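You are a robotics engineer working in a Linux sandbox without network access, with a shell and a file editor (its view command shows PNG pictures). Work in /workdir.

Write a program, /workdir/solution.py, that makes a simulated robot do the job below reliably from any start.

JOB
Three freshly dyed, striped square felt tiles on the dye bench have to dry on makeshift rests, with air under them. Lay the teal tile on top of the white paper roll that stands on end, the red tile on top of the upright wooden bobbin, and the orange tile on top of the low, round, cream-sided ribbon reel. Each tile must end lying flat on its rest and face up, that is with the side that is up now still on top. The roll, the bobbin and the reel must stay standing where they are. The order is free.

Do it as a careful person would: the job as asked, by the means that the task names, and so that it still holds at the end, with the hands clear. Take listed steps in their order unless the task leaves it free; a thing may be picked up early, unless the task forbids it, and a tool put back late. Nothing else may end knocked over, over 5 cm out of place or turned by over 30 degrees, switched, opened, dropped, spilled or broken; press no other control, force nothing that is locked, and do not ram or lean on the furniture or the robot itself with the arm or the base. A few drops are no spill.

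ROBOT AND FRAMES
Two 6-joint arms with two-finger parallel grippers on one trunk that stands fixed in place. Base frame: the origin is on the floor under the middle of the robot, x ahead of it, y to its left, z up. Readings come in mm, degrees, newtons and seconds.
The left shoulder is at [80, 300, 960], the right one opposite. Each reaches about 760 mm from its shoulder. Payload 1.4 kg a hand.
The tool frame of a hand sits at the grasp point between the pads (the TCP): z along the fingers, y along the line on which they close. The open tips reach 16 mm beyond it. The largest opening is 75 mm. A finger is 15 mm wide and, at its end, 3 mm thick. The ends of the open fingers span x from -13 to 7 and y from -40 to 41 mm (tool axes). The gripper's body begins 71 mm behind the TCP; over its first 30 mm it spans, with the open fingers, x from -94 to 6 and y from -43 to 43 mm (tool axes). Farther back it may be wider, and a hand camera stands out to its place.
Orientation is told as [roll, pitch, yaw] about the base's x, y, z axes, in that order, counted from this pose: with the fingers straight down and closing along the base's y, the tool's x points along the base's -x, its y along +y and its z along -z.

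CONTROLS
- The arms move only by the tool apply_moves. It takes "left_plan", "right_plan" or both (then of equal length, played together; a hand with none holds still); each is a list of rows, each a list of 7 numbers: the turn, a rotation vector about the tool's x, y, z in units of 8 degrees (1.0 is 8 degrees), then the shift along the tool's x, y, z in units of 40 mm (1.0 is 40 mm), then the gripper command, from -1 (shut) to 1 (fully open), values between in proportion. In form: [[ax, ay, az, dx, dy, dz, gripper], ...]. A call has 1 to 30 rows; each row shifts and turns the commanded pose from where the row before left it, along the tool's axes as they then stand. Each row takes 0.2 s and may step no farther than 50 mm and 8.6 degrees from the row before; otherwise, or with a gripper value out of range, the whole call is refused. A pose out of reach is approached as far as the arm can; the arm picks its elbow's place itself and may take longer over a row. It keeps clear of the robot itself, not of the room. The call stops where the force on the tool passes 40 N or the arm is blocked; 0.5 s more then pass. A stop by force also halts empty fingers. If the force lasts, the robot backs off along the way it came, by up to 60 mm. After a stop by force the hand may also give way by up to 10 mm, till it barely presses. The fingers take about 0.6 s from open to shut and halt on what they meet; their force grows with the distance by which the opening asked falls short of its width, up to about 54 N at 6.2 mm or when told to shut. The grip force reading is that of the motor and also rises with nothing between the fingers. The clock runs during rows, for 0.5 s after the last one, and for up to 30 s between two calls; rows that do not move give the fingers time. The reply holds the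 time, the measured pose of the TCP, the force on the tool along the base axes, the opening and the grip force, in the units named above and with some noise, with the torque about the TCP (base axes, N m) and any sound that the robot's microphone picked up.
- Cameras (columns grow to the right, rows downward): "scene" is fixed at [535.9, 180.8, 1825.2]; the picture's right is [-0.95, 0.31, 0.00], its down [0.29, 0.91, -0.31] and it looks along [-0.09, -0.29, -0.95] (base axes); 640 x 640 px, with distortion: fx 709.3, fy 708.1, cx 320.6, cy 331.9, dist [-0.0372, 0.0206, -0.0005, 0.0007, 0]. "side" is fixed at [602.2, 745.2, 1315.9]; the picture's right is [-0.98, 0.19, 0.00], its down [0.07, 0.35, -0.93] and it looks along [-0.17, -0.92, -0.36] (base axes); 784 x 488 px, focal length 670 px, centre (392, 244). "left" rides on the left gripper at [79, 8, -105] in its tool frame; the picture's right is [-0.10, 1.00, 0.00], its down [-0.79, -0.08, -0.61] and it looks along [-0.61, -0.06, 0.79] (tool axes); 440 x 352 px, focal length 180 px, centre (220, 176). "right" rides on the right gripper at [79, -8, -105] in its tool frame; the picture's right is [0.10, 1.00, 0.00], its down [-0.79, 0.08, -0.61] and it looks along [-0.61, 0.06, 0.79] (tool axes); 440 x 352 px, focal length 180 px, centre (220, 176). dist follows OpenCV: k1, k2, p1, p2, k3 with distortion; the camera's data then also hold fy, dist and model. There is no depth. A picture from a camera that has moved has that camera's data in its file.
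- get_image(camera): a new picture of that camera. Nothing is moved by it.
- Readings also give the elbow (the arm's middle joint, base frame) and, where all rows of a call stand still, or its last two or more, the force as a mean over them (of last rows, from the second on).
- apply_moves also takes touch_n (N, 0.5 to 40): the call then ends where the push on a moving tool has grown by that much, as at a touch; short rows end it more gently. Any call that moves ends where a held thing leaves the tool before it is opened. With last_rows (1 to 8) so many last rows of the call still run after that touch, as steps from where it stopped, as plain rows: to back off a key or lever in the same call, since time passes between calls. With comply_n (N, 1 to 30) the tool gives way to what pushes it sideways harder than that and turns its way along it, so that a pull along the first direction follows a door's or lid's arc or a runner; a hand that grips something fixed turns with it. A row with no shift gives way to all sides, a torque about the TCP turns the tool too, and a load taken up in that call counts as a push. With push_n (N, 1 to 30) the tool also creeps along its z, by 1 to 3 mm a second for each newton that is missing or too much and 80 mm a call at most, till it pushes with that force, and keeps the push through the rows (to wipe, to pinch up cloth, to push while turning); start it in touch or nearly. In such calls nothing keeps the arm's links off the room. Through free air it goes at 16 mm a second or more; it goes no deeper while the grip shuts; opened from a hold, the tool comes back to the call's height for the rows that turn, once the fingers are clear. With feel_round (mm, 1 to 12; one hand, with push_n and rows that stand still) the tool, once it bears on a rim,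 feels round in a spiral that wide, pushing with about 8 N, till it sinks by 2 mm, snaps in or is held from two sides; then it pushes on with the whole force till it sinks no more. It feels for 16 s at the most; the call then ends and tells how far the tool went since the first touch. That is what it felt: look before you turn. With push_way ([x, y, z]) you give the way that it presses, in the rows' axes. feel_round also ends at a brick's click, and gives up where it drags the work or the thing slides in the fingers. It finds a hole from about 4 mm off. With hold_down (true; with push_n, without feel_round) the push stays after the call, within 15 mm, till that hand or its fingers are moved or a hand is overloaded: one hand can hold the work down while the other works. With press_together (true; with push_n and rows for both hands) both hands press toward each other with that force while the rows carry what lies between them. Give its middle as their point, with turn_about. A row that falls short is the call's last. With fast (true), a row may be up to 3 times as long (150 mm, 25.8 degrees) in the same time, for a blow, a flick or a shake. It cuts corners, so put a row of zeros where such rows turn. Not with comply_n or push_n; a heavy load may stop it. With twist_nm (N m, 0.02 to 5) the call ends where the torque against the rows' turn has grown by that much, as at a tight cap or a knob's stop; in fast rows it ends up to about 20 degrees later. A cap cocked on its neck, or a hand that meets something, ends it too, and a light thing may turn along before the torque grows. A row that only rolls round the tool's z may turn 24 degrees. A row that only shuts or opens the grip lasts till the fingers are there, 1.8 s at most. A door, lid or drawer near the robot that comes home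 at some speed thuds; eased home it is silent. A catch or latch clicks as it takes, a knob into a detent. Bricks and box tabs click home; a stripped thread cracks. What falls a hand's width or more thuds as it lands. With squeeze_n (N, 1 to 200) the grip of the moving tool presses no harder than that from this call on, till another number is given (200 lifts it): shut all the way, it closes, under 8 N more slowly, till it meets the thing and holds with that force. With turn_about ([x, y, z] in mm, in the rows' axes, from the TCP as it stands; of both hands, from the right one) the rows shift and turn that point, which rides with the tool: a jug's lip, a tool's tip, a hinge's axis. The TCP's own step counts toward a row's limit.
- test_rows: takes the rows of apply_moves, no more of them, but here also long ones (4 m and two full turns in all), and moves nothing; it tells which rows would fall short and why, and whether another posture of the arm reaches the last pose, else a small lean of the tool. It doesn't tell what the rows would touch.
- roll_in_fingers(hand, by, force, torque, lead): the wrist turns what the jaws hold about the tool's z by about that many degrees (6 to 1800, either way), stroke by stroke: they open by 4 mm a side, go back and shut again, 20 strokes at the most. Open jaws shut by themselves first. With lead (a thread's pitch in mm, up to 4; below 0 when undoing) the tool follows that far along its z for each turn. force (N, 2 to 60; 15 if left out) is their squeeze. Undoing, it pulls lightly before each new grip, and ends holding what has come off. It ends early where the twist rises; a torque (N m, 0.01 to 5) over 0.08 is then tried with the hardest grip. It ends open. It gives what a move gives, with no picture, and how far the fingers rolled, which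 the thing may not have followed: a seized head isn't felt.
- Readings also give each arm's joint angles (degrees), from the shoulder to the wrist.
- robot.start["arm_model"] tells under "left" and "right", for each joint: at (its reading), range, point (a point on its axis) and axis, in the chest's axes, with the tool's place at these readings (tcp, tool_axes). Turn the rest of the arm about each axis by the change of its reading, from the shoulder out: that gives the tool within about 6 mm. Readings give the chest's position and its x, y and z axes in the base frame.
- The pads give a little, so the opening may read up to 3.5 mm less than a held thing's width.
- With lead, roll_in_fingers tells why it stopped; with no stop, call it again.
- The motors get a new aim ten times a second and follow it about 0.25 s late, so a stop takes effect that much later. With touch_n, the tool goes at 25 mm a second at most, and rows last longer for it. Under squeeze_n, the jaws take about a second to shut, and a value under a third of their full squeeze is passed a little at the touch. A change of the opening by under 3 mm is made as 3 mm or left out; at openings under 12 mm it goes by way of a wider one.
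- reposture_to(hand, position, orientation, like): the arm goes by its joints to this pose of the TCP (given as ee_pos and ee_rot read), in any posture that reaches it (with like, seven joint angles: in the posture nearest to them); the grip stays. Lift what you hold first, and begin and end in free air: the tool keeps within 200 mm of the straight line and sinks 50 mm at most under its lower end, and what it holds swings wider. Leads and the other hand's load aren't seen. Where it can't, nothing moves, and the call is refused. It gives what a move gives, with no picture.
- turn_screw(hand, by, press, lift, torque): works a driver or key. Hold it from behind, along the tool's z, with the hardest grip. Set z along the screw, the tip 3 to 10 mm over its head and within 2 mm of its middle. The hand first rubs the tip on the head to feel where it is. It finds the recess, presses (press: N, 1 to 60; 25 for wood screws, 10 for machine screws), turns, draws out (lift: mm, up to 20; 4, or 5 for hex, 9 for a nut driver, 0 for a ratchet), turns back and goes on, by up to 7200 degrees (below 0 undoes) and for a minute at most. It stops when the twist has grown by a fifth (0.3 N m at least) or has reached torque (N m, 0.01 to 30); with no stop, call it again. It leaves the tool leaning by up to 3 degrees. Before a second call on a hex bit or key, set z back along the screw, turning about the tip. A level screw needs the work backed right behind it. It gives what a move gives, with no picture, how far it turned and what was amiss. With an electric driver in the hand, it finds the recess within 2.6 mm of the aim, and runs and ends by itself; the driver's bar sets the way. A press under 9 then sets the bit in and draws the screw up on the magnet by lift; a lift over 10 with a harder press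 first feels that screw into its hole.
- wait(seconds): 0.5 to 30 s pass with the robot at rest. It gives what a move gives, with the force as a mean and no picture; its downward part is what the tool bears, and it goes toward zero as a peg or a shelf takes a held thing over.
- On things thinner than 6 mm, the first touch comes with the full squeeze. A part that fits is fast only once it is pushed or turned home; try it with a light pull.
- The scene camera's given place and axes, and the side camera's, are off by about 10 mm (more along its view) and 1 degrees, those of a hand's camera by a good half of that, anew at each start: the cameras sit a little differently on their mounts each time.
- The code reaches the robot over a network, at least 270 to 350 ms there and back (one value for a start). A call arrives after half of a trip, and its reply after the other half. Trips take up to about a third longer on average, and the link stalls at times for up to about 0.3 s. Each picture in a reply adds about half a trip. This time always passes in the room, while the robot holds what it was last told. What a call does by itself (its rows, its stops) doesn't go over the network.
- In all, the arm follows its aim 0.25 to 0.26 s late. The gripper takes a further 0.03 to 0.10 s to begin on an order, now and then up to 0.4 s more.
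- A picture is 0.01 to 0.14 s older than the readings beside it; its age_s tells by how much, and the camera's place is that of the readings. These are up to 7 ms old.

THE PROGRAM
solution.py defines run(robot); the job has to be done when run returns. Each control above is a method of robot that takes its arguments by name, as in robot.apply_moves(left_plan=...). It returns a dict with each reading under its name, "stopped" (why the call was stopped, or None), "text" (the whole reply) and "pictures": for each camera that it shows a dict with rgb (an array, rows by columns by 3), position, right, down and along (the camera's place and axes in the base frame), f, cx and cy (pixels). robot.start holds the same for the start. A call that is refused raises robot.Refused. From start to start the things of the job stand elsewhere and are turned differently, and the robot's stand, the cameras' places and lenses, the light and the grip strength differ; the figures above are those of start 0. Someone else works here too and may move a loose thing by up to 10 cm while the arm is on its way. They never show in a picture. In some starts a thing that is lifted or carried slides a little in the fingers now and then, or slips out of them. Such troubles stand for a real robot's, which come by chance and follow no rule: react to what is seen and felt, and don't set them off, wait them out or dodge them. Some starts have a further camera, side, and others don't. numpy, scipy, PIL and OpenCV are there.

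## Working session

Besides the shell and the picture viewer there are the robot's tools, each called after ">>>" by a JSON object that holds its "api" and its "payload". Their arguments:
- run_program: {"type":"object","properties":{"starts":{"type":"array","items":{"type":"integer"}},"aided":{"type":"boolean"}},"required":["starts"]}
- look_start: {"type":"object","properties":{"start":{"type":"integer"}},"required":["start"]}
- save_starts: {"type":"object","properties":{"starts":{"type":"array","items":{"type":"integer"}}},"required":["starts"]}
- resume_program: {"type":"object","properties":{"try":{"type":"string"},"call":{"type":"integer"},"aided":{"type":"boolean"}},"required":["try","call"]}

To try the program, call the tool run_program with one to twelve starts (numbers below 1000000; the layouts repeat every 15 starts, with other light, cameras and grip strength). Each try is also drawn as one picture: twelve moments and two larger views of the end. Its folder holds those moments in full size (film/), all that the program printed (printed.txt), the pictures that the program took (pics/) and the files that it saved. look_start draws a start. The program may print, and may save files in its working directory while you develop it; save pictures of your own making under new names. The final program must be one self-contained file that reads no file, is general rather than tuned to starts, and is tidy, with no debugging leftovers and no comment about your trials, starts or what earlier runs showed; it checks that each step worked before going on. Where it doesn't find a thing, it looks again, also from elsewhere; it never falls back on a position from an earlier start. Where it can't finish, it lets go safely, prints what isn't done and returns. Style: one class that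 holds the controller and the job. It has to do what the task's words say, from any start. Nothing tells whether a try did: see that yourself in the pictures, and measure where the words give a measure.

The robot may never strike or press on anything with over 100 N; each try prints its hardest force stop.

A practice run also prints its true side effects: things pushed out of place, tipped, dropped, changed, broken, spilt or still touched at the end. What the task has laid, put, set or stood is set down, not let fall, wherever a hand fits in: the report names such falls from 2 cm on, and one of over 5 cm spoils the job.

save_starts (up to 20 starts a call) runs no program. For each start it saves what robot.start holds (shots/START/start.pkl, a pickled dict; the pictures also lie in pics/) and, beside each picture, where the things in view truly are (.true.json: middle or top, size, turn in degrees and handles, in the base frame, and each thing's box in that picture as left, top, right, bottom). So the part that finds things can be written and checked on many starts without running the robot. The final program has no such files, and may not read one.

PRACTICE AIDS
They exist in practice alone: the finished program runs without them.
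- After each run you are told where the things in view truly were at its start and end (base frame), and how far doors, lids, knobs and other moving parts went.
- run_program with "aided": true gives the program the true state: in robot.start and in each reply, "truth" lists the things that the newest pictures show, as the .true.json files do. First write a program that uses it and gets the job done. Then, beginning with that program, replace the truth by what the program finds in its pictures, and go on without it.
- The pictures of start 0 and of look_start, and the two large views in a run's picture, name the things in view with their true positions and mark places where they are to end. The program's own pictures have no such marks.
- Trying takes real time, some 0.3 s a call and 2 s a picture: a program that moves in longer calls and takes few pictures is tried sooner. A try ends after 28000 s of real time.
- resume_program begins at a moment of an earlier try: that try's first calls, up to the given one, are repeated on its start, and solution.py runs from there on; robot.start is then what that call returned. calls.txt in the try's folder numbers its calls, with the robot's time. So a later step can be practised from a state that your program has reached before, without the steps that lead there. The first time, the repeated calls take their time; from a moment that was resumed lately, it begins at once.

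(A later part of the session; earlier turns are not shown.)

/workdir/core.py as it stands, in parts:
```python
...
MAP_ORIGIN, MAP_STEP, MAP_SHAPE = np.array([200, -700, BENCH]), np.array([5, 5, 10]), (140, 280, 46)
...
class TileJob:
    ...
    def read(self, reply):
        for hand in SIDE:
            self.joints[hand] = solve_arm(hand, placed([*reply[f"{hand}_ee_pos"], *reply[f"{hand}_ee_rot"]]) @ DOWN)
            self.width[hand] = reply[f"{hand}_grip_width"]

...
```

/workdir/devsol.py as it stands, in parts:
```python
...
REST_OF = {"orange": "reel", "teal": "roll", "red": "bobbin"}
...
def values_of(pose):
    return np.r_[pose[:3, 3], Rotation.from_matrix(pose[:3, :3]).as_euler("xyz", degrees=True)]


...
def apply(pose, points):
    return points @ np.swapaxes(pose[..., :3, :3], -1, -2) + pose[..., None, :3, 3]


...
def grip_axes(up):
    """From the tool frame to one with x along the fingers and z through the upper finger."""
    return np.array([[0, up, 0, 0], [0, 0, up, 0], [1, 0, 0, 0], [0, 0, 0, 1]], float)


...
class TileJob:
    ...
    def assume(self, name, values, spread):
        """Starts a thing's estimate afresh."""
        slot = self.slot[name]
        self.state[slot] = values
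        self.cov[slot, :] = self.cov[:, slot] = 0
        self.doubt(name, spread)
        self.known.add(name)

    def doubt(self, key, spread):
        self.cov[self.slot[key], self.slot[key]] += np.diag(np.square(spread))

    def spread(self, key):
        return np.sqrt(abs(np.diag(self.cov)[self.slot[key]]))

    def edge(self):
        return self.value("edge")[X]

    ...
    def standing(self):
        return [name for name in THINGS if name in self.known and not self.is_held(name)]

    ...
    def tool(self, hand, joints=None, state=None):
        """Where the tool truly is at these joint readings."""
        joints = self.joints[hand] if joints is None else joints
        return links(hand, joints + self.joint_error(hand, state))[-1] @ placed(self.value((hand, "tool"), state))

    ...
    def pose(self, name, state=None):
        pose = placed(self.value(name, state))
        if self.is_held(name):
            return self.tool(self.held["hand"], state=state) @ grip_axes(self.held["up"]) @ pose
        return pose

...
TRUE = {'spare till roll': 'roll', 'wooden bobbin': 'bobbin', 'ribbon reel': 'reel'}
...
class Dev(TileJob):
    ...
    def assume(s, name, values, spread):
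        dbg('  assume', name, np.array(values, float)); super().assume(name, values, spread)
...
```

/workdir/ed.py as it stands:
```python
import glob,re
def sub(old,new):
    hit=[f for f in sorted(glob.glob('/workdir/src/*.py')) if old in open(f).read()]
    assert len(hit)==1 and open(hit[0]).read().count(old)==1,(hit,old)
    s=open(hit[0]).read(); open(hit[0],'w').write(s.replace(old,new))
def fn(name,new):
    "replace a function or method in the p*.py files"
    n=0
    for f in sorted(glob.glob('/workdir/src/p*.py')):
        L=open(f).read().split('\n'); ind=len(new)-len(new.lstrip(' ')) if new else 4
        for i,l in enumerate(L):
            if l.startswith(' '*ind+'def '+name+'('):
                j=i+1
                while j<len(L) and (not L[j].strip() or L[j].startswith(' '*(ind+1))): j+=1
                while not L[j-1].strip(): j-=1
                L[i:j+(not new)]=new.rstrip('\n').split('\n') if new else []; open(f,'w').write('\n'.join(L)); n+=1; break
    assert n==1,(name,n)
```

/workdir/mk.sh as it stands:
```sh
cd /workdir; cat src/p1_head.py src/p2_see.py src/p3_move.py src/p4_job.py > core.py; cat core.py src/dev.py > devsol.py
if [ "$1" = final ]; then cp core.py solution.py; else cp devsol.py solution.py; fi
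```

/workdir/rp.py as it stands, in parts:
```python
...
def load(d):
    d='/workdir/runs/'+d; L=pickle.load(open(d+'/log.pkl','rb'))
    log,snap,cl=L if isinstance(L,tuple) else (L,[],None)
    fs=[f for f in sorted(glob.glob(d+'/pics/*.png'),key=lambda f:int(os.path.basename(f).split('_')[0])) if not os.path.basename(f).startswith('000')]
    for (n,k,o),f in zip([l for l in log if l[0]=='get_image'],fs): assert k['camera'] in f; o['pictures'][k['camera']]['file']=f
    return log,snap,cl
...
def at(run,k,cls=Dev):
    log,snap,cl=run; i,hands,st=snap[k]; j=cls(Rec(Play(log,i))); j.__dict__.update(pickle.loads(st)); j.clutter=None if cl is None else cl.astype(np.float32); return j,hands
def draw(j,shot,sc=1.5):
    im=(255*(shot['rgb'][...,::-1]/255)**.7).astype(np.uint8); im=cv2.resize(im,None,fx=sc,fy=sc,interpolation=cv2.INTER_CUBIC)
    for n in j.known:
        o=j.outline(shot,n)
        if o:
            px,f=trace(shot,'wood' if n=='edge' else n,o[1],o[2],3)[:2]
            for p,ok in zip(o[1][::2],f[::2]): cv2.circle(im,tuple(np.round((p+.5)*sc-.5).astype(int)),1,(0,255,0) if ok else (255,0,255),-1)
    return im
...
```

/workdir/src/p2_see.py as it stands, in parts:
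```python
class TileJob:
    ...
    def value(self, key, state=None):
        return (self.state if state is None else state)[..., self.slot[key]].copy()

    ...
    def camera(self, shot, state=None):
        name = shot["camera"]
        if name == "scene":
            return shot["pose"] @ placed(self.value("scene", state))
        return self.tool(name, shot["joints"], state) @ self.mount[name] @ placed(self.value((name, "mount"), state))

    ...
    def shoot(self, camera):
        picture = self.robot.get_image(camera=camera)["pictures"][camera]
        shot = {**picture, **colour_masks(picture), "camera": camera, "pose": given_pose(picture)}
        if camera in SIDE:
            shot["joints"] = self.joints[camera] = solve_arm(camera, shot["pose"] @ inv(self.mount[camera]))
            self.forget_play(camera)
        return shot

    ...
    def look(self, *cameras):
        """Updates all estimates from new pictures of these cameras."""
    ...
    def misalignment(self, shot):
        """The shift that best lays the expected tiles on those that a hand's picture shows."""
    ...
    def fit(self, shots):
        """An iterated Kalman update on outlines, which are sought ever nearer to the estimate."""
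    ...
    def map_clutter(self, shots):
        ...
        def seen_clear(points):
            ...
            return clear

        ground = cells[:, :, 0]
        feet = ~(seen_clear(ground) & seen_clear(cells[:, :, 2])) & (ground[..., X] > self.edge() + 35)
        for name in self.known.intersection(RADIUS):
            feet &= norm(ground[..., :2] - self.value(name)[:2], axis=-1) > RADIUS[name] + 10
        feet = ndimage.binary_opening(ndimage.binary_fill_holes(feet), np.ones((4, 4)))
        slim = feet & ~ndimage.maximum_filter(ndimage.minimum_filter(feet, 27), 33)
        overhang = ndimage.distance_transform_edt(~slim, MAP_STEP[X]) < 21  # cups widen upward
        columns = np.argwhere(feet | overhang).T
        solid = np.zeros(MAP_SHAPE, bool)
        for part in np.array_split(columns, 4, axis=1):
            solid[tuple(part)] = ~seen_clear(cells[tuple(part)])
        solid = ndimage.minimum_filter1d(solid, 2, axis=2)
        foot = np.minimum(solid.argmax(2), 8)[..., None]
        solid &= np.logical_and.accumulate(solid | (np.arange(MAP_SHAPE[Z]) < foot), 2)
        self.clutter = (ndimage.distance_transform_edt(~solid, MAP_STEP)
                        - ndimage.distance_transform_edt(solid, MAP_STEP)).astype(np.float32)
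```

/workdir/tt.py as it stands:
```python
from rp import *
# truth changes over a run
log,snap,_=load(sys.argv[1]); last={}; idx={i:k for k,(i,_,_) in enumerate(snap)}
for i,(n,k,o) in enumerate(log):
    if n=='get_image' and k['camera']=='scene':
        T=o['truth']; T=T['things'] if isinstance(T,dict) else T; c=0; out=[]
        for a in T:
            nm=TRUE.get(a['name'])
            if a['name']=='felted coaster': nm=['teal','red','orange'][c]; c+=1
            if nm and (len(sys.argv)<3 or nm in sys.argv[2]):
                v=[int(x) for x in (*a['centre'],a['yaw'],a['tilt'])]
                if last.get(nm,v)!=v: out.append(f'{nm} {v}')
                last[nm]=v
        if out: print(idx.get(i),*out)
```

View /workdir/v/a.png

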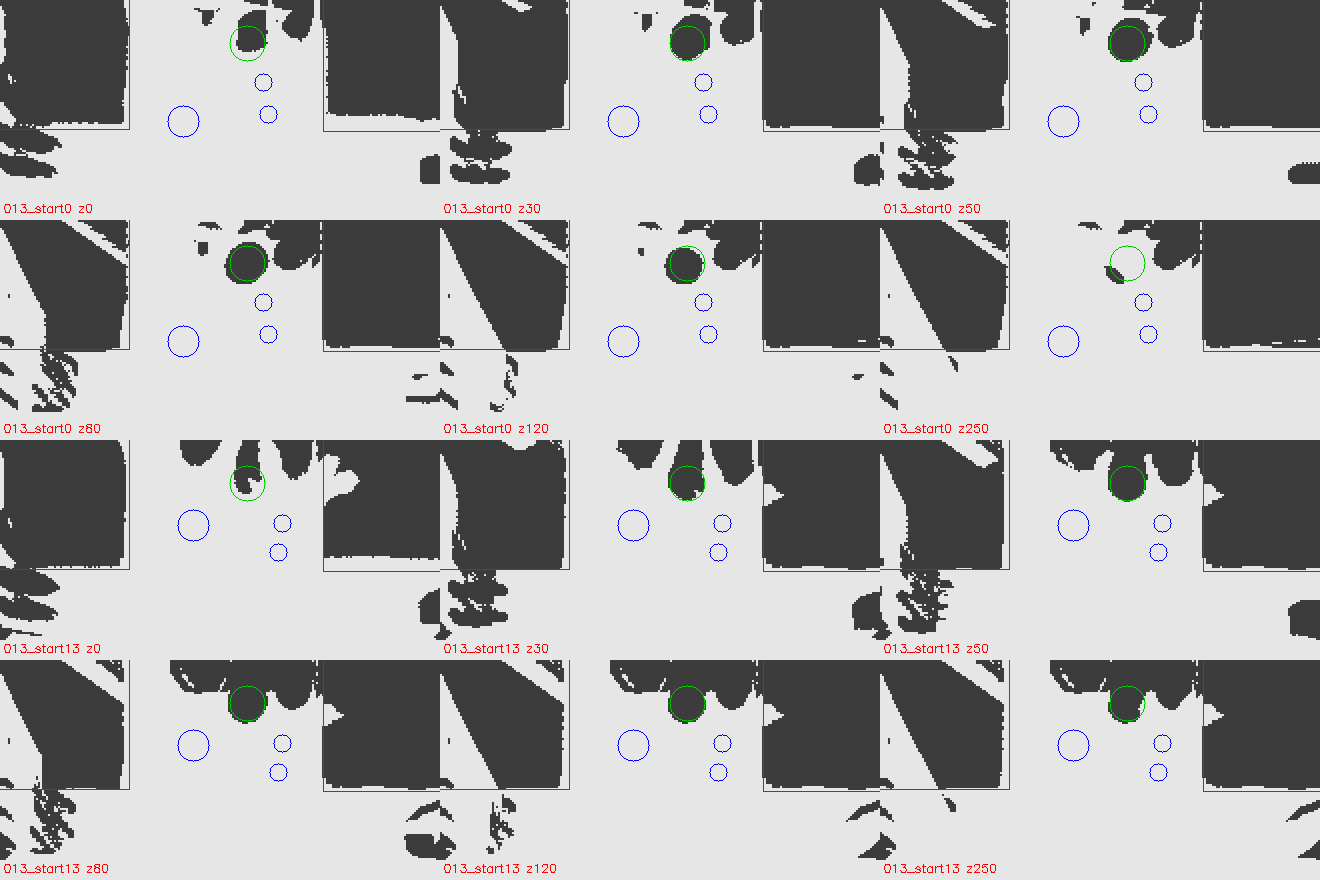

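```bash
cd /workdir && cat > e.py <<'EOF'
from ed import *
s=open('src/p2_see.py').read(); i=s.index('        overhang = ndimage.distance'); k=s.index('        self.clutter = (ndimage')
s=s[:i]+'''        unseen = np.zeros(MAP_SHAPE, bool)
        for part in np.array_split(np.argwhere(ndimage.maximum_filter(feet, 9)).T, 4, axis=1):
            unseen[tuple(part)] = ~seen_clear(cells[tuple(part)])
        solid = feet[..., None] & np.logical_and.accumulate(unseen | (np.arange(MAP_SHAPE[Z]) < 2), 2)
        solid |= unseen & ndimage.maximum_filter(solid & slim[..., None], (9, 9, 1))  # cups widen upward
'''+s[k:]
open('src/p2_see.py','w').write(s)
EOF
python3 e.py; sh mk.sh; python3 t6.py 013_start0 013_start13; cp v/a.png v/b.png
cat > t8.py <<'EOF'
from rp import *
run=load(sys.argv[1]); ims=[]
for k in map(int,sys.argv[2:]):
    j,h=at(run,k); shots=[j.shoot(c) for c in h]; row=[draw(j,shots[-1],1.2)]
    print(k,j.misalignment(shots[-1]),j.camera(shots[-1])[:3,3]); j.fit(shots); row.append(draw(j,shots[-1],1.2)); print(j.camera(shots[-1])[:3,3],j.value((h[-1],'play')),j.value((h[-1],'offset')),j.value((h[-1],'tool')),j.held and j.value(j.held['tile']))
    j,h=at(run,k); j.look(*h); row.append(draw(j,shots[-1],1.2)); ims.append(np.hstack(row))
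cv2.imwrite('v/a.png',np.vstack(ims))
EOF
python3 t8.py 013_start13 24 25
```

```text
1.0 381.5278584946454
0.9 381.4585997226216
24 [ -1 -40] [ 433.9 -107.8  973.9]
[ 432.6 -106.1  968.5] [-0.2  0.3  0.5  0.1 -0.   0. ] [-0.3  0.1  0.4 -0.7 -1.  -0.2] [ 0.2  1.1 -4.1  0.4  0.1  2.3] [42.3 40.4 -0.1  0.6 -0.2 85.3]
  look0 sl ora 2,-2,-1 (1.0) tea* 0,-4,-7 (0.8) red 2,-1 (1.0) ree 2,-2 (0.0) rol 2,-1 (1.0) bob 2,-2 (0.9) edge 381.8 (0.9) 0.7s
25 [ 0 -6] [ 470.7  -73.  1005.8]
[ 472.7  -75.  1003.5] [ 0.1  0.4  0.1 -0.  -0.3  0. ] [-0.4 -0.   0.4 -0.5 -1.2 -0.3] [-0.2  1.5 -3.   0.4  0.2  2.4] [36.6 37.7 -0.1  0.9 -0.4 85.1]
  assume roll [ 605.  -142.5  930.     0.     0.     0. ]
  assume roll [ 605.  -142.5  930.     0.     0.     0. ]
  look1 sl ora 2,-2,-1 (1.0) tea* 3,-2,-4 (1.0) red 2,-2 (0.9) ree 2,-2 (0.0) rol -7,2 (1.0) bob 3,-2 (0.7) edge 382.2 (0.9) 1.3s
```

View /workdir/v/a.png

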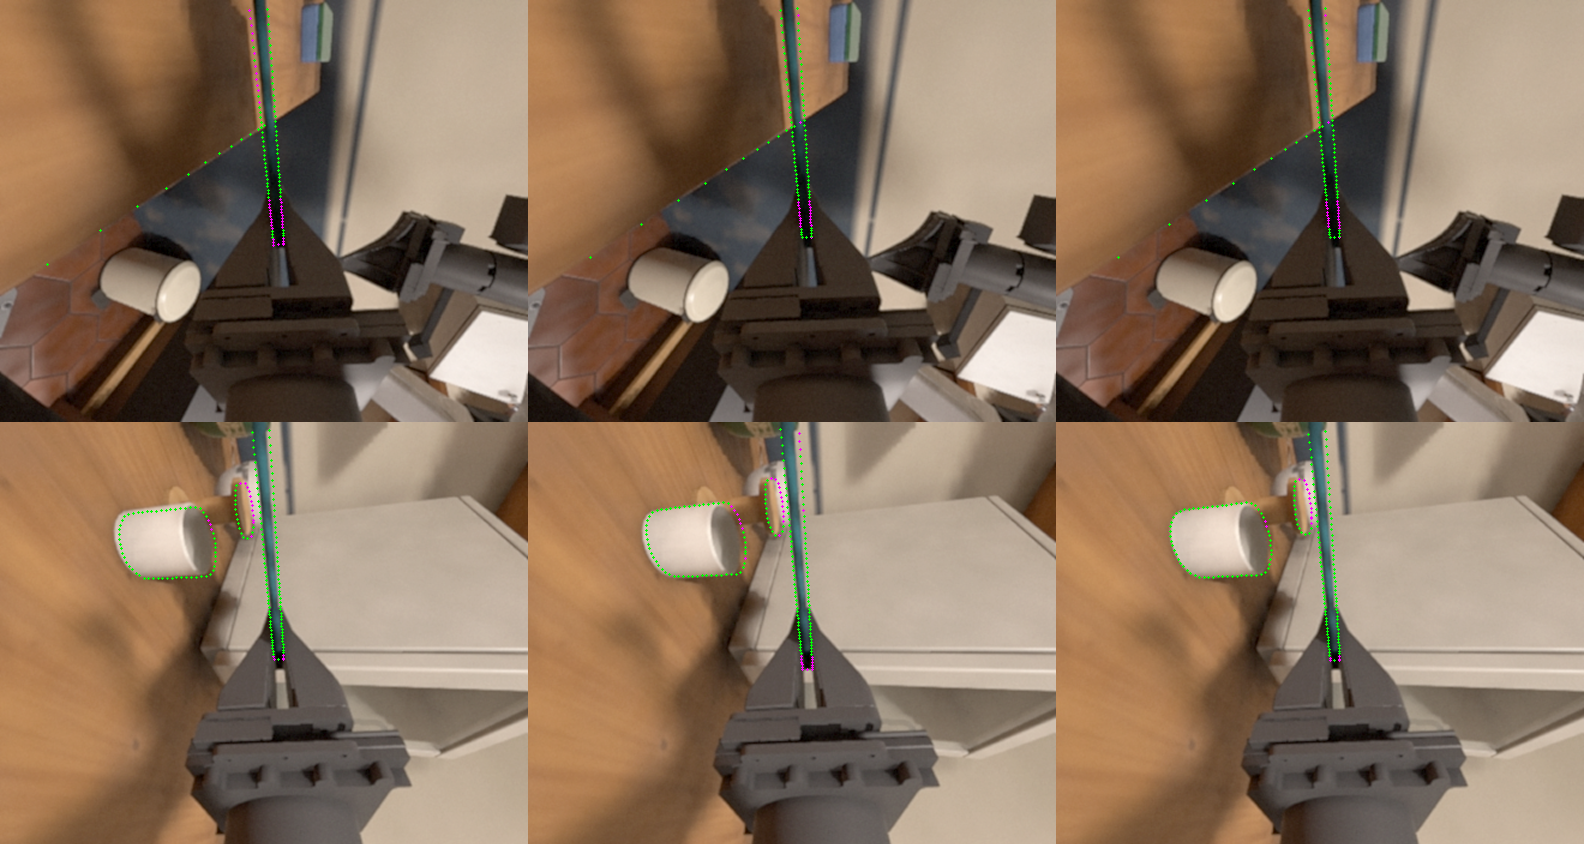

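```bash
cd /workdir && python3 - <<'EOF'
import json,glob,collections
S=collections.defaultdict(set)
for f in glob.glob('shots/*/**/*scene*.true.json',recursive=True):
    T=json.load(open(f)); T=T['things'] if isinstance(T,dict) else T
    for a in T:
        if 'size' in a: S[a['name']].add(tuple(a['size']))
for k,v in S.items(): print(k,list(v)[:6])
EOF
python3 tt.py 013_start13 roll,bobbin,reel,teal; grep "^('\|^scene" runs/013_start*/dbg.txt; python3 - <<'EOF'
import sys; sys.path.insert(0,'/workdir')
from rp import *
log,snap,_=load('013_start13')
for k in (24,25,26,27):
    o=log[snap[k][0]][2]; T=o['truth']; T=T['things'] if isinstance(T,dict) else T
    print([ (a['name'][:6],a['centre'],a.get('yaw'),a.get('tilt')) for a in T if a['name'] in ('felted coaster','spare till roll')])
p=log[snap[25][0]+1][2]['pictures']['left']; print({k:v for k,v in p.items()})
EOF
```

```text
felted coaster [(110.0, 110.0, 6.0)]
spare till roll [(48.0, 48.0, 50.0)]
wooden bobbin [(48.0, 46.0, 70.0)]
ribbon reel [(84.0, 84.0, 26.0)]
wool skein [(124.0, 44.0, 40.0)]
indigo vat [(273.0, 290.0, 170.0)]
18 teal [413, -245, 883, -92, 0]
19 teal [404, -245, 883, -91, 0]
20 teal [401, -244, 883, -91, 0]
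21 teal [400, -244, 883, -91, 0]
24 teal [401, -249, 921, -90, 20]
25 teal [602, -150, 984, -18, 8]
26 teal [600, -142, 956, -18, 8]
27 teal [597, -141, 933, -18, 0]
runs/013_start0/dbg.txt:scene [ 4.8 10.9  6.   0.4  0.2  0.1] [4.4 3.9 1.3 0.2 0.2 0.1]
runs/013_start0/dbg.txt:('left', 'offset') [ 0.4 -0.1  0.1  0.2  1.6  0.1] [0.5 0.5 0.6 0.6 0.4 0.8]
runs/013_start0/dbg.txt:('left', 'play') [-0.1  0.1  0.1  0.2  0.2  0.3] [0.4 0.4 0.4 0.4 0.4 0.4]
runs/013_start0/dbg.txt:('left', 'tool') [-1.7  1.4 -1.  -0.9  0.2 -1.5] [2.4 2.1 2.8 0.6 0.6 1. ]
runs/013_start0/dbg.txt:('left', 'mount') [-2.7 -2.8 -0.   0.2 -0.1 -0.1] [1.2 1.2 1.5 0.5 0.5 0.4]
runs/013_start0/dbg.txt:('right', 'offset') [-0.2  0.5 -0.3  0.1 -0.5 -0.2] [0.5 0.5 0.6 0.6 0.4 0.8]
runs/013_start0/dbg.txt:('right', 'play') [-0.1  0.2 -0.  -0.  -0.2 -0.1] [0.4 0.4 0.4 0.4 0.4 0.4]
runs/013_start0/dbg.txt:('right', 'tool') [-0.2 -1.4 -2.3 -0.2 -0.6 -1.6] [2.3 2.1 2.8 0.6 0.6 1. ]
runs/013_start0/dbg.txt:('right', 'mount') [-0.7 -1.8  6.6  0.1 -0.  -0. ] [1.2 1.1 1.4 0.5 0.5 0.4]
runs/013_start13/dbg.txt:scene [  2.3   8.2 -10.7   0.5  -0.4   0.4] [3.7 4.6 1.2 0.3 0.2 0.1]
runs/013_start13/dbg.txt:('left', 'offset') [-0.1 -0.4  0.  -0.1 -0.9 -0.3] [0.5 0.5 0.6 0.6 0.4 0.8]
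runs/013_start13/dbg.txt:('left', 'play') [-0.  -0.1 -0.  -0.1 -0.1  0.1] [0.4 0.4 0.4 0.4 0.4 0.4]
runs/013_start13/dbg.txt:('left', 'tool') [ 0.1  2.4 -0.4  0.4  0.3  2.2] [2.3 2.1 2.8 0.6 0.6 1. ]
runs/013_start13/dbg.txt:('left', 'mount') [-7.3  0.4 -6.4 -0.  -0.6 -0.1] [1.3 1.2 1.6 0.5 0.5 0.4]
runs/013_start13/dbg.txt:('right', 'offset') [-0.  -0.5  0.   0.   0.3  0.2] [0.5 0.5 0.6 0.6 0.4 0.8]
runs/013_start13/dbg.txt:('right', 'play') [-0.  -0.   0.1  0.   0.1  0.1] [0.4 0.4 0.4 0.4 0.4 0.4]
runs/013_start13/dbg.txt:('right', 'tool') [ 0.9  1.6 -0.   0.1  0.5  2. ] [2.3 2.1 2.8 0.6 0.6 1. ]
runs/013_start13/dbg.txt:('right', 'mount') [ 0.3 -2.8 -4.4  0.2 -0.   0.1] [1.3 1.2 1.6 0.5 0.5 0.4]
runs/013_start4/dbg.txt:scene [ 9.5 12.5  2.8  0.1 -0.  -0.3] [3.4 4.4 1.1 0.2 0.2 0.1]
runs/013_start4/dbg.txt:('left', 'offset') [ 0.6 -0.2  0.   0.1  1.5 -0. ] [0.5 0.5 0.6 0.6 0.4 0.8]
runs/013_start4/dbg.txt:('left', 'play') [0.1 0.1 0.  0.1 0.3 0.2] [0.4 0.4 0.4 0.4 0.4 0.4]
runs/013_start4/dbg.txt:('left', 'tool') [-0.6  1.6 -1.3 -0.7  0.1 -0.2] [2.4 2.1 2.8 0.6 0.6 1. ]
runs/013_start4/dbg.txt:('left', 'mount') [ 1.1 -1.9 -4.2  0.1  0.1 -0.2] [1.3 1.2 1.6 0.5 0.5 0.4]
runs/013_start4/dbg.txt:('right', 'offset') [ 0.3 -0.9 -0.3  0.   0.6  0.1] [0.5 0.5 0.6 0.6 0.4 0.8]
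runs/013_start4/dbg.txt:('right', 'play') [0.1 0.2 0.1 0.  0.1 0.1] [0.4 0.4 0.4 0.4 0.4 0.4]
runs/013_start4/dbg.txt:('right', 'tool') [ 1.   0.4 -1.8  0.6 -0.2  1.3] [2.3 2.1 2.8 0.6 0.6 1. ]
runs/013_start4/dbg.txt:('right', 'mount') [-0.6 -6.8 -1.4  0.4 -0.1  0.2] [1.3 1.2 1.6 0.5 0.5 0.4]
[('felted', [401.0, -249.0, 921.0], -90.0, 20), ('spare ', [617.0, -147.0, 905.0], -39.0, 0), ('felted', [493.0, -56.0, 883.0], -130.0, 0), ('felted', [685.0, 65.0, 909.0], -69.0, 0)]
[('felted', [602.0, -150.0, 984.0], -18.0, 8), ('spare ', [617.0, -147.0, 905.0], -39.0, 0), ('felted', [493.0, -56.0, 883.0], -130.0, 0), ('felted', [685.0, 65.0, 909.0], -69.0, 0)]
[('felted', [600.0, -142.0, 956.0], -18.0, 8), ('spare ', [617.0, -147.0, 905.0], -39.0, 0), ('felted', [493.0, -56.0, 883.0], -130.0, 0), ('felted', [685.0, 65.0, 909.0], -69.0, 0)]
[('felted', [597.0, -141.0, 933.0], -18.0, 0), ('spare ', [617.0, -147.0, 905.0], -39.0, 0), ('felted', [493.0, -56.0, 883.0], -130.0, 0), ('felted', [685.0, 65.0, 909.0], -69.0, 0)]
{'position': array([ 476.3,  -80.7, 1009.5]), 'right': array([ 0.1, -0.1,  1. ]), 'down': array([-0.8, -0.6,  0. ]), 'along': array([ 0.6, -0.8, -0.1]), 'f': 180.3, 'cx': 220.0, 'cy': 176.0, 'age_s': 0.042, 'rgb': None, 'file': '/workdir/runs/013_start13/pics/122_left.png'}
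```

```bash
cd /workdir && cat > t9.py <<'EOF'
from rp import *
import devsol
devsol.DBG=open('/dev/null','w')
def truth(o):
    T=o['truth']; T=T['things'] if isinstance(T,dict) else T; return T
out={}
for r in sys.argv[1:]:
    run=load(r); log,snap,_=run; res=[]; last={}
    for k,(i,h,_) in enumerate(snap):
        j,h=at(run,k); shots=j.look(*h)
        T=truth(log[i][2]) if h[0]=='scene' else []
        for n in j.standing():
            v=j.value(n); c=[a for a in T if TRUE.get(a['name'])==n or (n in REST_OF and a['name']=='felted coaster')]
            if c:
                a=min(c,key=lambda a:norm(a['centre']-v[:3]))
                if norm(a['centre']-v[:3])<25: last[n]=a
        if h[-1]=='scene': continue
        hand=h[-1]; sh=shots[-1]; est=j.camera(sh)
        j.cov[:]=0
        for n in j.standing():
            if n in last: j.assume(n,[*last[n]['centre'],0,0,last[n]['yaw']],[.3,.3,0,0,0,.3])
        if j.held: j.known.discard(j.held['tile'])
        if 'edge' in j.known: j.assume('edge',[380 if j.edge()>355 else 330,0,880,0,0,0],[1,0,0,0,0,0])
        j.doubt((hand,'mount'),[20,20,20,4,4,4]); j.misalignment=lambda s:np.zeros(2); c0=j.cov.copy()
        for _ in range(2): j.cov=c0.copy(); j.fit([sh])
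        sl=j.slot[hand,'mount']; res.append(dict(k=k,hand=hand,joints=sh['joints'],cam=j.camera(sh),cov=j.cov[sl,sl],mount=j.mount[hand],given=sh['pose']))
        print(k,hand[0],sh['joints'].round(),values_of(inv(est)@j.camera(sh)),j.spread((hand,'mount')))
    pickle.dump(res,open(f'v/free_{r}.pkl','wb'))
EOF
python3 t9.py 013_start13; (python3 t9.py 013_start4 013_start0 >/dev/null)
```

```text
1 l [21.  8. 81. 79. 91.  6.] [ -8.2 -16.8  -3.   -3.    0.8   1.1] [1.8 1.9 1.2 0.3 0.2 0.1]
2 l [14. -8. 83. 71. 98. 12.] [-14.1   4.1  -5.8   0.    1.3   0.8] [2.2 2.4 2.  0.3 0.3 0.2]
3 l [ 24.  18.  77.  77.  93. -77.] [13.6 -0.7 -2.8 -0.4 -2.6 -1.6] [1.3 1.9 0.8 0.3 0.2 0.2]
4 r [21.  9. 81. 79. 91.  6.] [ 4.9 -4.4 -1.8 -0.5 -0.6  0.2] [1.3 1.7 0.9 0.3 0.2 0.1]
5 r [14. -7. 82. 71. 98. 11.] [ 3.5 -1.9 -2.2 -0.2 -0.5 -0. ] [1.4 2.1 1.4 0.3 0.2 0.1]
6 r [ 23.  17.  78.  77.  93. -77.] [-5.4 14.3 -1.   2.3  1.2  1.1] [1.1 1.1 0.9 0.2 0.2 0.2]
7 l [ 14.  40.  63.  71.  92. -34.] [-3.  -4.  -1.2 -0.8  0.7  0.5] [1.3 1.4 0.5 0.4 0.3 0.2]
8 l [ 16.  26.  91.  56.  92. -34.] [-4.6 -5.5  2.1 -1.8  1.6  1.9] [0.6 0.8 0.6 0.2 0.2 0.1]
9 l [ 17.  23.  94.  55.  92. -34.] [-4.8 -5.2  2.  -1.7  1.7  2. ] [0.6 0.9 0.6 0.2 0.2 0.1]
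10 l [ 17.  23.  86.  65.  91. -34.] [-7.2 -5.9  0.2 -1.4  1.7  1.5] [0.7 1.  0.6 0.2 0.2 0.1]
11 r [  56.   26.  131.  -47.   61. -102.] [-0.5  2.   1.8  0.2  0.4 -0.3] [3.1 2.2 5.6 0.3 0.7 0.6]
12 r [  56.   34.  131.  -56.   61. -101.] [ -7.7  12.6 -23.7  -0.9   2.1   1.3] [ 3.3  4.1 10.4  0.4  0.9  0.7]
13 r [  54.   32.  114.  -36.   60. -102.] [-1.4  2.2  0.9  0.2 -0.   0.3] [17.6 13.4 19.   2.3  3.8  3.2]
14 r [ 41.  54.  64.  -9. 105. -87.] [ 6.8  3.6 52.5  0.9  8.6 -7.1] [11.3  6.2  8.3  3.1  2.8  2.7]
15 r [ 42.  56.  67. -14. 105. -87.] [ 0. -0. -0. -0.  0. -0.] [20. 20. 20.  4.  4.  4.]
16 r [ 47.  49.  79. -20. 111. -85.] [ 9.8 -9.1  1.9 -3.6 -2.3 -1.4] [ 5.7  4.3 14.4  2.   1.1  1.3]
17 r [ 9. 33. 72. 70. 90. -7.] [ 2.3 -1.7 -1.2 -0.2 -0.2 -0.1] [0.9 0.6 0.5 0.2 0.2 0.2]
18 r [ 9. 29. 85. 62. 90. -7.] [ 3.3 -2.  -1.3 -0.3 -0.4 -0. ] [0.8 0.4 0.4 0.1 0.2 0.2]
19 r [10. 27. 88. 62. 89. -7.] [ 1.5 -1.5 -0.8 -0.3 -0.1 -0.3] [0.8 0.5 0.4 0.1 0.2 0.2]
20 r [10. 26. 89. 62. 89. -7.] [ 2.5 -2.1 -0.7 -0.5 -0.3 -0.3] [0.9 0.5 0.4 0.2 0.2 0.2]
21 r [10. 26. 81. 71. 90. -7.] [ 2.  -1.5 -0.9 -0.1 -0.1 -0.1] [1.3 0.9 0.6 0.3 0.3 0.2]
22 l [ 58.  29. 125. -42.  66. -97.] [-1.3  2.1  1.2  0.2  0.   0.4] [ 7.7  6.  14.2  0.5  1.7  1.2]
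23 l [ 59.  36. 124. -49.  66. -96.] [-0.9  2.2  0.9  0.1  0.   0.3] [ 2.6  7.8 16.5  0.6  1.4  0.9]
24 l [ 57.  36. 105. -29.  64. -97.] [ 0.8  1.3  0.8  0.   0.1 -0.1] [17.5 13.2 19.1  2.4  3.8  3.2]
25 l [ 56.  69.  41.  -9. 133. -80.] [16.   4.5  4.1  2.2 -3.5 -2.4] [3.2 3.5 2.  1.1 0.9 0.5]
26 l [ 56.  68.  49. -17. 133. -80.] [ 7.9  1.9 -0.3  0.3 -2.2 -0.3] [3.5 8.4 3.9 3.  1.1 1.1]
27 l [ 60.  56.  70. -25. 138. -79.] [ 0.6  8.1 -3.7  0.6 -1.3  1.9] [ 8.2 12.8  8.3  1.5  1.4  0.7]
28 r [ 31.  51.  43.  69.  91. -40.] [ 3.5  0.8  1.4 -0.3 -0.4 -0.2] [0.4 0.4 0.4 0.1 0.1 0.1]
29 r [ 37.  32.  82.  49.  91. -40.] [ 2.5  0.8  1.3 -0.1 -0.1 -0.2] [0.5 0.4 0.4 0.2 0.1 0.1]
30 r [ 38.  30.  84.  49.  90. -40.] [ 2.4  0.9  0.8 -0.1 -0.  -0.1] [0.5 0.5 0.4 0.2 0.1 0.1]
31 r [ 38.  29.  76.  58.  91. -40.] [ 1.6  1.3  0.5 -0.1  0.1 -0.1] [0.7 0.6 0.5 0.2 0.1 0.1]
32 l [ 76.  47.  73.  61. 154.   4.] [-1.   0.6 -3.   0.3  0.   0. ] [1.1 1.8 2.5 0.4 0.3 0.2]
33 l [ 77.  50.  76.  54. 154.   4.] [ -8.1   7.1 -11.9   0.5   1.9  -1.9] [1.2 1.8 3.6 0.5 0.4 0.4]
34 l [ 68.  42.  72.  50. 153. -16.] [-13.6   5.2  -0.1   0.7   1.9   0.5] [3.9 5.9 8.7 1.1 0.7 0.3]
35 l [ 25.  69.  33.   1.  44. -97.] [-2.3 15.  -5.6  3.4  1.1  0.5] [1.5 3.7 1.9 0.8 0.4 0.2]
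36 l [ 25.  69.  41.  -7.  44. -98.] [ 39.9  -6.7 -58.8   0.3  -2.5   4.7] [4.1 9.7 5.5 2.  0.9 0.5]
37 l [ 24.  51.  74. -21.  43. -98.] [ 0.8 29.4 -9.4  6.   0.7  1.2] [1.6 3.5 1.5 0.8 0.4 0.2]
```

```bash
cd /workdir && cat > t8.py <<'EOF'
from rp import *
run=load(sys.argv[1]); ims=[]
for k in map(int,sys.argv[2:]):
    j,h=at(run,k); sh=j.look(*h)[-1]; row=[draw(j,sh,1.7)]; est=j.camera(sh)
    j.cov[:]=0; j.doubt((h[-1],'mount'),[20,20,20,4,4,4]); j.misalignment=lambda s:np.zeros(2); c0=j.cov.copy()
    for _ in range(2): j.cov=c0.copy(); j.fit([sh])
    print(values_of(inv(est)@j.camera(sh)),values_of(inv(sh['pose'])@est),values_of(inv(sh['pose'])@j.camera(sh)))
    row.append(draw(j,sh,1.7)); ims.append(np.hstack(row)[:470])
cv2.imwrite('v/a.png',np.vstack(ims))
EOF
python3 t8.py 013_start13 1 3
```

```text
  look0 l ora @471,227 (0.8) tea @431,-242 (0.9) red @495,-52 (0.5) ree @687,71 (0.6) rol @619,-143 (0.0) bob @692,-151 (0.0) edge 0.0 (0.0) 0.4s
[-0.1  0.3 -0.2  0.   0.   0. ] [ 3.6 -0.2 -8.9 -0.3 -3.2  0.7] [ 3.5  0.1 -9.1 -0.3 -3.2  0.7]
  look1 sl ora -0,-0 (1.0) tea 3,-0 (1.0) red 2,0 (0.9) ree 1,1 (1.0) rol 2,1 (1.0) bob 2,1 (0.9) edge 0.0 (0.0) 0.4s
[-0.3 -0.4  0.1 -0.1  0.   0. ] [-2.8  1.8 -8.7 -0.9 -1.8  1.6] [-3.   1.3 -8.6 -1.  -1.7  1.6]
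```

View /workdir/v/a.png

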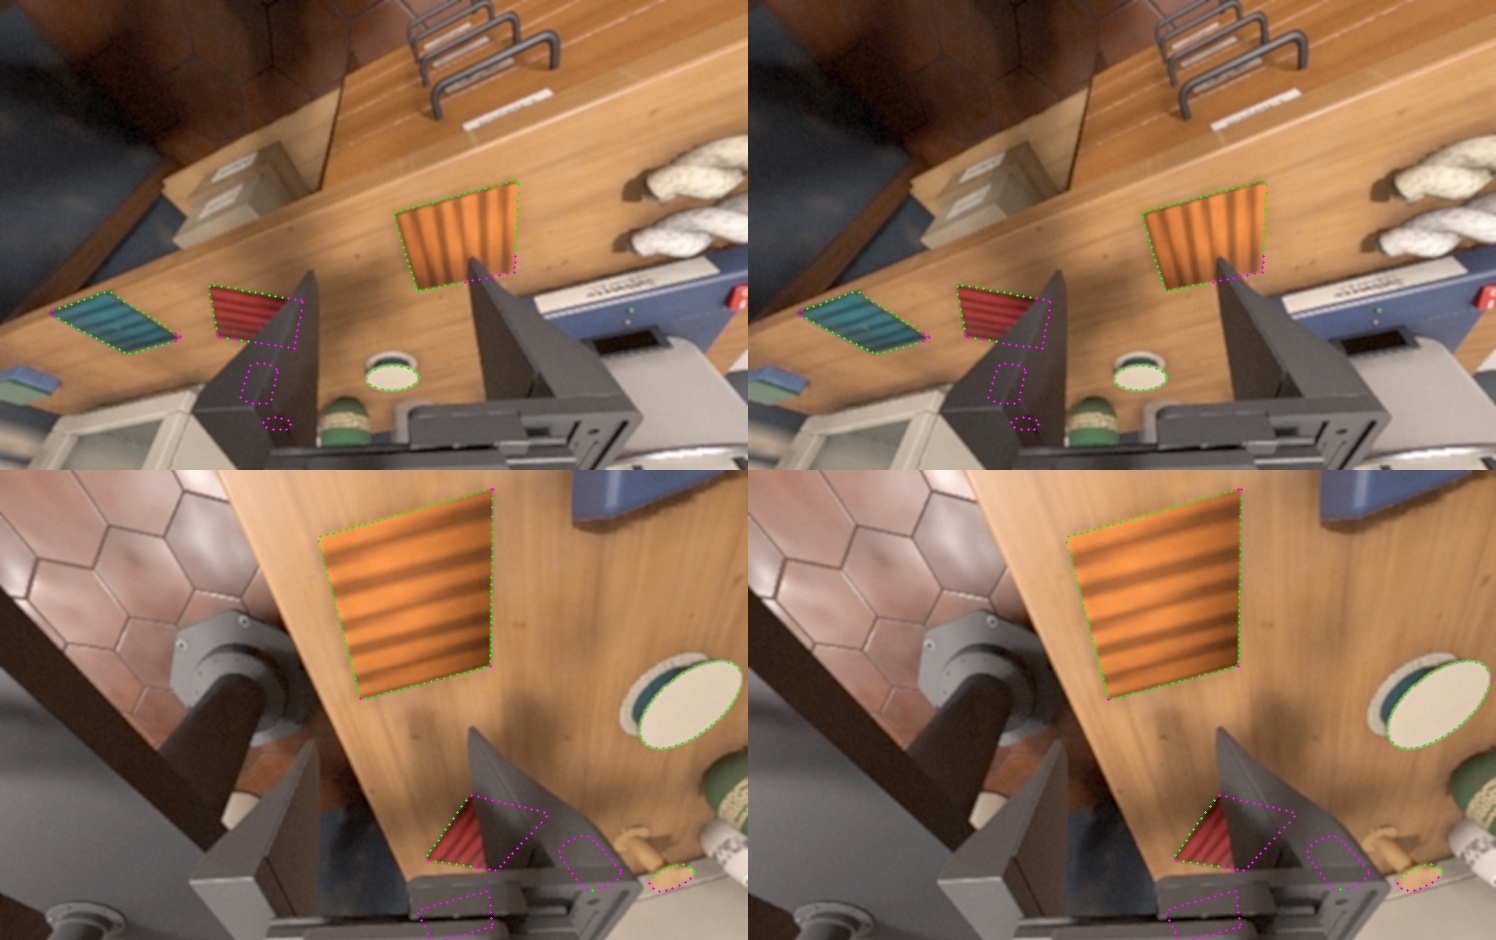

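```bash
cd /workdir && python3 - <<'EOF'
from rp import *
run=load('013_start13'); log,snap,_=run
for k in (0,3,6,8,18,29):
    j,h=at(run,k); j.look(*h); T=log[snap[k][0]][2]['truth']; T=T['things'] if isinstance(T,dict) else T
    print([(a['centre'],a['yaw']%90) for a in T if a['name']=='felted coaster'],[round(j.value(n)[5]%90,1) for n in ('teal','red','orange')])
EOF
```

```text
  assume orange [470. 225. 883.   0.   0.  -6.]
  assume teal [ 430.  -237.5  883.     0.     0.     0. ]
  assume red [495.  -52.5 883.    0.    0.  -42. ]
  assume reel [682.5  70.  906.    0.    0.    0. ]
  assume roll [ 615.  -137.5  930.     0.     0.     0. ]
  assume bobbin [ 687.5 -145.   950.     0.     0.     0. ]
  look0 s ora -4,3 (1.0) tea -0,4 (1.0) red -2,3 (1.0) ree -4,4 (1.0) rol -2,5 (1.0) bob -2,5 (0.9) edge 0.0 (0.0) 0.7s
[([427.0, -244.0, 883.0], 88.0), ([493.0, -56.0, 883.0], 50.0), ([471.0, 224.0, 883.0], 84.0)] [np.float64(88.6), np.float64(50.7), np.float64(84.4)]
  look1 sl ora -0,-0 (1.0) tea 3,-0 (1.0) red 2,0 (0.9) ree 1,1 (1.0) rol 2,1 (1.0) bob 2,1 (0.9) edge 0.0 (0.0) 0.4s
[([427.0, -244.0, 883.0], 88.0), ([493.0, -56.0, 883.0], 50.0), ([471.0, 224.0, 883.0], 84.0)] [np.float64(88.6), np.float64(50.8), np.float64(84.3)]
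  look2 sr ora 1,-1 (1.0) tea 2,-1 (0.8) red 2,-1 (0.9) ree 1,-1 (1.0) rol 2,-0 (1.0) bob 2,-0 (0.9) edge 381.5 (0.7) 0.7s
[([427.0, -244.0, 883.0], 88.0), ([493.0, -56.0, 883.0], 50.0), ([471.0, 224.0, 883.0], 84.0)] [np.float64(88.4), np.float64(50.3), np.float64(84.0)]
  look3 sl ora -1,1 (0.8) tea 2,-2 (1.0) red 2,-1 (1.0) ree 2,-1 (1.0) rol 2,-1 (1.0) bob 2,-1 (0.8) edge 382.0 (0.6) 0.6s
[([427.0, -244.0, 883.0], 88.0), ([493.0, -56.0, 883.0], 50.0), ([419.0, 225.0, 883.0], 83.0)] [np.float64(88.3), np.float64(50.5), np.float64(83.1)]
  look4 sr ora 2,-1,-1 (1.0) tea 2,-2 (0.9) red 2,-0 (1.0) ree 2,-1 (0.0) rol 2,-0 (1.0) bob 2,-1 (0.8) edge 381.9 (0.8) 0.8s
[([413.0, -245.0, 883.0], 88.0), ([493.0, -56.0, 883.0], 50.0), ([685.0, 65.0, 909.0], 21.0)] [np.float64(88.4), np.float64(50.4), np.float64(20.9)]
  look5 sr ora 2,-2,-1 (1.0) tea 3,-2 (1.0) red 1,-2 (0.7) ree 2,-3 (0.0) rol -9,2 (0.0) bob 2,-2 (1.0) edge 381.8 (0.8) 1.2s
[([597.0, -141.0, 933.0], 72.0), ([421.0, -57.0, 883.0], 54.0), ([685.0, 65.0, 909.0], 21.0)] [np.float64(71.8), np.float64(54.0), np.float64(20.9)]
```

```bash
cd /workdir && sed -i "s/j.assume(n,\[\*last\[n\]\['centre'\],0,0,last\[n\]\['yaw'\]\]/j.assume(n,[*np.add(last[n]['centre'],[0,0,HEIGHT.get(n,0)\/2]),0,0,last[n]['yaw']]/" t9.py && python3 t9.py 013_start13 | cut -c1-110 | sed -n '1,4p;7,11p;14,16p;22,27p;32,37p'; (python3 t9.py 013_start4 013_start0 >/dev/null)
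```

```text
1 l [21.  8. 81. 79. 91.  6.] [-2.4  1.4 -0.8  0.1 -0.2  0.3] [1.6 1.7 1.1 0.2 0.2 0.1]
2 l [14. -8. 83. 71. 98. 12.] [-11.2   2.7  -1.9   0.1   0.8   0.5] [1.9 2.2 1.6 0.2 0.2 0.2]
3 l [ 24.  18.  77.  77.  93. -77.] [-0.2 -0.8 -0.2 -0.1 -0.1  0.3] [0.9 1.2 0.8 0.2 0.2 0.1]
4 r [21.  9. 81. 79. 91.  6.] [ 5.1 -3.6 -1.9 -0.3 -0.6  0.2] [1.2 1.5 0.9 0.2 0.2 0.1]
7 l [ 14.  40.  63.  71.  92. -34.] [-3.  -4.  -1.2 -0.8  0.7  0.5] [1.3 1.4 0.5 0.4 0.3 0.2]
8 l [ 16.  26.  91.  56.  92. -34.] [-0.4 -0.9  1.  -0.5  0.1  0.9] [1.3 1.3 0.5 0.4 0.4 0.3]
9 l [ 17.  23.  94.  55.  92. -34.] [-0.8 -0.8  0.9 -0.4  0.3  0.8] [1.3 1.2 0.5 0.4 0.4 0.4]
10 l [ 17.  23.  86.  65.  91. -34.] [-1.  -0.2  0.1  0.1  0.1 -0.1] [0.8 0.9 0.6 0.2 0.2 0.1]
11 r [  56.   26.  131.  -47.   61. -102.] [-0.5  2.   1.8  0.2  0.4 -0.3] [3.1 2.2 5.6 0.3 0.7 0.6]
14 r [ 41.  54.  64.  -9. 105. -87.] [ 0.8  5.4 52.9  1.4  7.3 -8. ] [10.8  5.9  8.3  3.1  2.8  2.6]
15 r [ 42.  56.  67. -14. 105. -87.] [ 0. -0. -0. -0.  0. -0.] [20. 20. 20.  4.  4.  4.]
16 r [ 47.  49.  79. -20. 111. -85.] [ 9.8 -9.1  1.9 -3.6 -2.3 -1.4] [ 5.7  4.3 14.4  2.   1.1  1.3]
22 l [ 58.  29. 125. -42.  66. -97.] [-1.3  2.1  1.2  0.2  0.   0.4] [ 7.7  6.  14.2  0.5  1.7  1.2]
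23 l [ 59.  36. 124. -49.  66. -96.] [-0.9  2.2  0.9  0.1  0.   0.3] [ 2.6  7.8 16.5  0.6  1.4  0.9]
24 l [ 57.  36. 105. -29.  64. -97.] [ 0.8  1.3  0.8  0.   0.1 -0.1] [17.5 13.2 19.1  2.4  3.8  3.2]
25 l [ 56.  69.  41.  -9. 133. -80.] [16.   4.5  4.1  2.2 -3.5 -2.4] [3.2 3.5 2.  1.1 0.9 0.5]
26 l [ 56.  68.  49. -17. 133. -80.] [ 7.9  1.9 -0.3  0.3 -2.2 -0.3] [3.5 8.4 3.9 3.  1.1 1.1]
27 l [ 60.  56.  70. -25. 138. -79.] [ 0.6  8.1 -3.7  0.6 -1.3  1.9] [ 8.2 12.8  8.3  1.5  1.4  0.7]
32 l [ 76.  47.  73.  61. 154.   4.] [-1.1  0.5 -2.8  0.3  0.   0. ] [1.2 1.8 2.7 0.4 0.3 0.2]
33 l [ 77.  50.  76.  54. 154.   4.] [ -7.4   6.6 -12.    0.6   1.6  -1.6] [1.1 2.  3.3 0.5 0.4 0.3]
34 l [ 68.  42.  72.  50. 153. -16.] [-13.6   5.2  -0.1   0.7   1.9   0.5] [3.9 5.9 8.7 1.1 0.7 0.3]
35 l [ 25.  69.  33.   1.  44. -97.] [-2.3 15.  -5.6  3.4  1.1  0.5] [1.5 3.7 1.9 0.8 0.4 0.2]
36 l [ 25.  69.  41.  -7.  44. -98.] [ 39.9  -6.7 -58.8   0.3  -2.5   4.7] [4.1 9.7 5.5 2.  0.9 0.5]
37 l [ 24.  51.  74. -21.  43. -98.] [ 0.8 29.4 -9.4  6.   0.7  1.2] [1.6 3.5 1.5 0.8 0.4 0.2]
```

```bash
cd /workdir && cat > t5.py <<'EOF'
from rp import *
import devsol
devsol.DBG=open('/dev/null','w')
for r in sys.argv[1:]:
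    run=load(r); log,snap,_=run; n=0; st=None
    for k,(i,h,_) in enumerate(snap):
        j,h=at(run,k)
        if not j.held: st=None; n=0; continue
        n+=1
        if n>3: continue
        hand,tile=j.held['hand'],j.held['tile']
        if st is None: st=j.state.copy()
        T=log[i][2]['truth']; T=T['things'] if isinstance(T,dict) else T; j.look(*h)
        a=min([a for a in T if a['name']=='felted coaster'],key=lambda a:norm(a['centre']-j.pose(tile)[:3,3]))
        G=grip_axes(j.held['up']); c=np.array([a['centre']])
        print(r[-2:],k,tile[:3],hand[0],j.held['up'],'frozen',apply(inv(j.tool(hand,state=st)@G),c)[0],'post',apply(inv(j.tool(hand)@G),c)[0],'est',j.value(tile)[:3],'tilt',a['tilt'],np.degrees(np.arccos([(j.tool(hand,state=s)@G)[2,2] for s in (st,j.state)])))
EOF
python3 t5.py 013_start13 013_start4 013_start0
```

```text
13 13 ora r -1 frozen [ 47.1 -42.4  -0.7] post [ 45.1 -45.    0.6] est [ 46.  -46.7  -0.2] tilt 18 [17.6 18. ]
13 14 ora r -1 frozen [ 45.7 -41.6   3.1] post [ 45.7 -44.1   0.6] est [ 47.2 -46.7  -0.1] tilt 18 [18.6 18.5]
13 15 ora r -1 frozen [ 45.9 -44.    2.9] post [ 45.6 -45.4   0.4] est [ 47.4 -47.   -0.1] tilt 18 [18.9 18.9]
13 24 tea l 1 frozen [36.9 37.4 -0.7] post [36.3 40.3  5.7] est [42.3 40.4 -0.1] tilt 20 [19.6 20.5]
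13 25 tea l 1 frozen [33.2 33.4  1.3] post [39.4 39.5  3. ] est [43.6 37.8 -0.2] tilt 8 [7.9 8.7]
13 26 tea l 1 frozen [34.7 36.2  0.8] post [40.3 40.3  3.6] est [44.3 38.2 -0.2] tilt 8 [7.7 8.7]
13 34 red l 1 frozen [64.4 -9.7  2.1] post [65.5 -9.7  1. ] est [ 66.5 -11.5  -0. ] tilt 27 [26.7 26.4]
13 35 red l 1 frozen [ 64.3 -12.   10.8] post [ 63.8 -11.7   2.9] est [ 67.1 -10.1  -0.1] tilt 9 [10.1  9.8]
13 36 red l 1 frozen [ 64.9 -11.6  12. ] post [ 63.9 -11.4   5. ] est [67.2 -9.7 -0.2] tilt 9 [10.2  9.9]
t4 13 ora r -1 frozen [ 40.4 -49.1  -2.3] post [ 40.1 -49.   -0.9] est [ 41.5 -50.   -0.5] tilt 19 [17.9 18.6]
t4 14 ora r -1 frozen [ 36.9 -50.5  -3. ] post [ 36.7 -49.5  -0.6] est [ 40.1 -49.4  -0.5] tilt 18 [17.9 18.5]
t4 15 ora r -1 frozen [ 37.  -51.2  -2.4] post [ 36.6 -49.9   0.1] est [ 39.8 -49.3  -0.5] tilt 18 [18.  18.5]
t4 23 tea r 1 frozen [68.4  5.3  0.7] post [67.6  5.8 -0.8] est [69.4  3.  -0.3] tilt 27 [26.9 26.7]
t4 24 tea r 1 frozen [68.4  5.7  1.1] post [67.7  6.1 -0.2] est [69.5  3.2 -0.3] tilt 27 [27.1 26.8]
t4 25 tea r 1 frozen [68.   4.9  0.9] post [67.2  5.6 -0.4] est [69.2  3.3 -0.3] tilt 27 [27.  26.7]
t0 13 ora l 1 frozen [67.8 -3.5 -1.6] post [67.4 -2.3 -0.9] est [68.9 -1.5 -0.1] tilt 26 [26.  26.4]
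t0 14 ora l 1 frozen [70.5 -2.5 -1.8] post [69.2 -3.4  0. ] est [69.6 -1.9 -0.2] tilt 20 [19.3 19.8]
t0 15 ora l 1 frozen [70.5 -1.2 -2.4] post [69.1 -2.7 -0. ] est [70.1 -1.9 -0.2] tilt 19 [17.9 18.8]
t0 23 tea r 1 frozen [ 70.2 -10.6   0.1] post [71.  -7.6  0.4] est [70.4 -8.7 -0.1] tilt 28 [27.7 27.8]
t0 24 tea r 1 frozen [ 71.8 -14.1   1.1] post [66.1 -9.9  2.5] est [68.3 -9.9 -0.1] tilt 8 [7.6 7.1]
t0 25 tea r 1 frozen [ 73.  -15.6   3.2] post [ 67.1 -10.4   1.7] est [ 68.6 -10.5  -0. ] tilt 7 [6.8 7. ]
```

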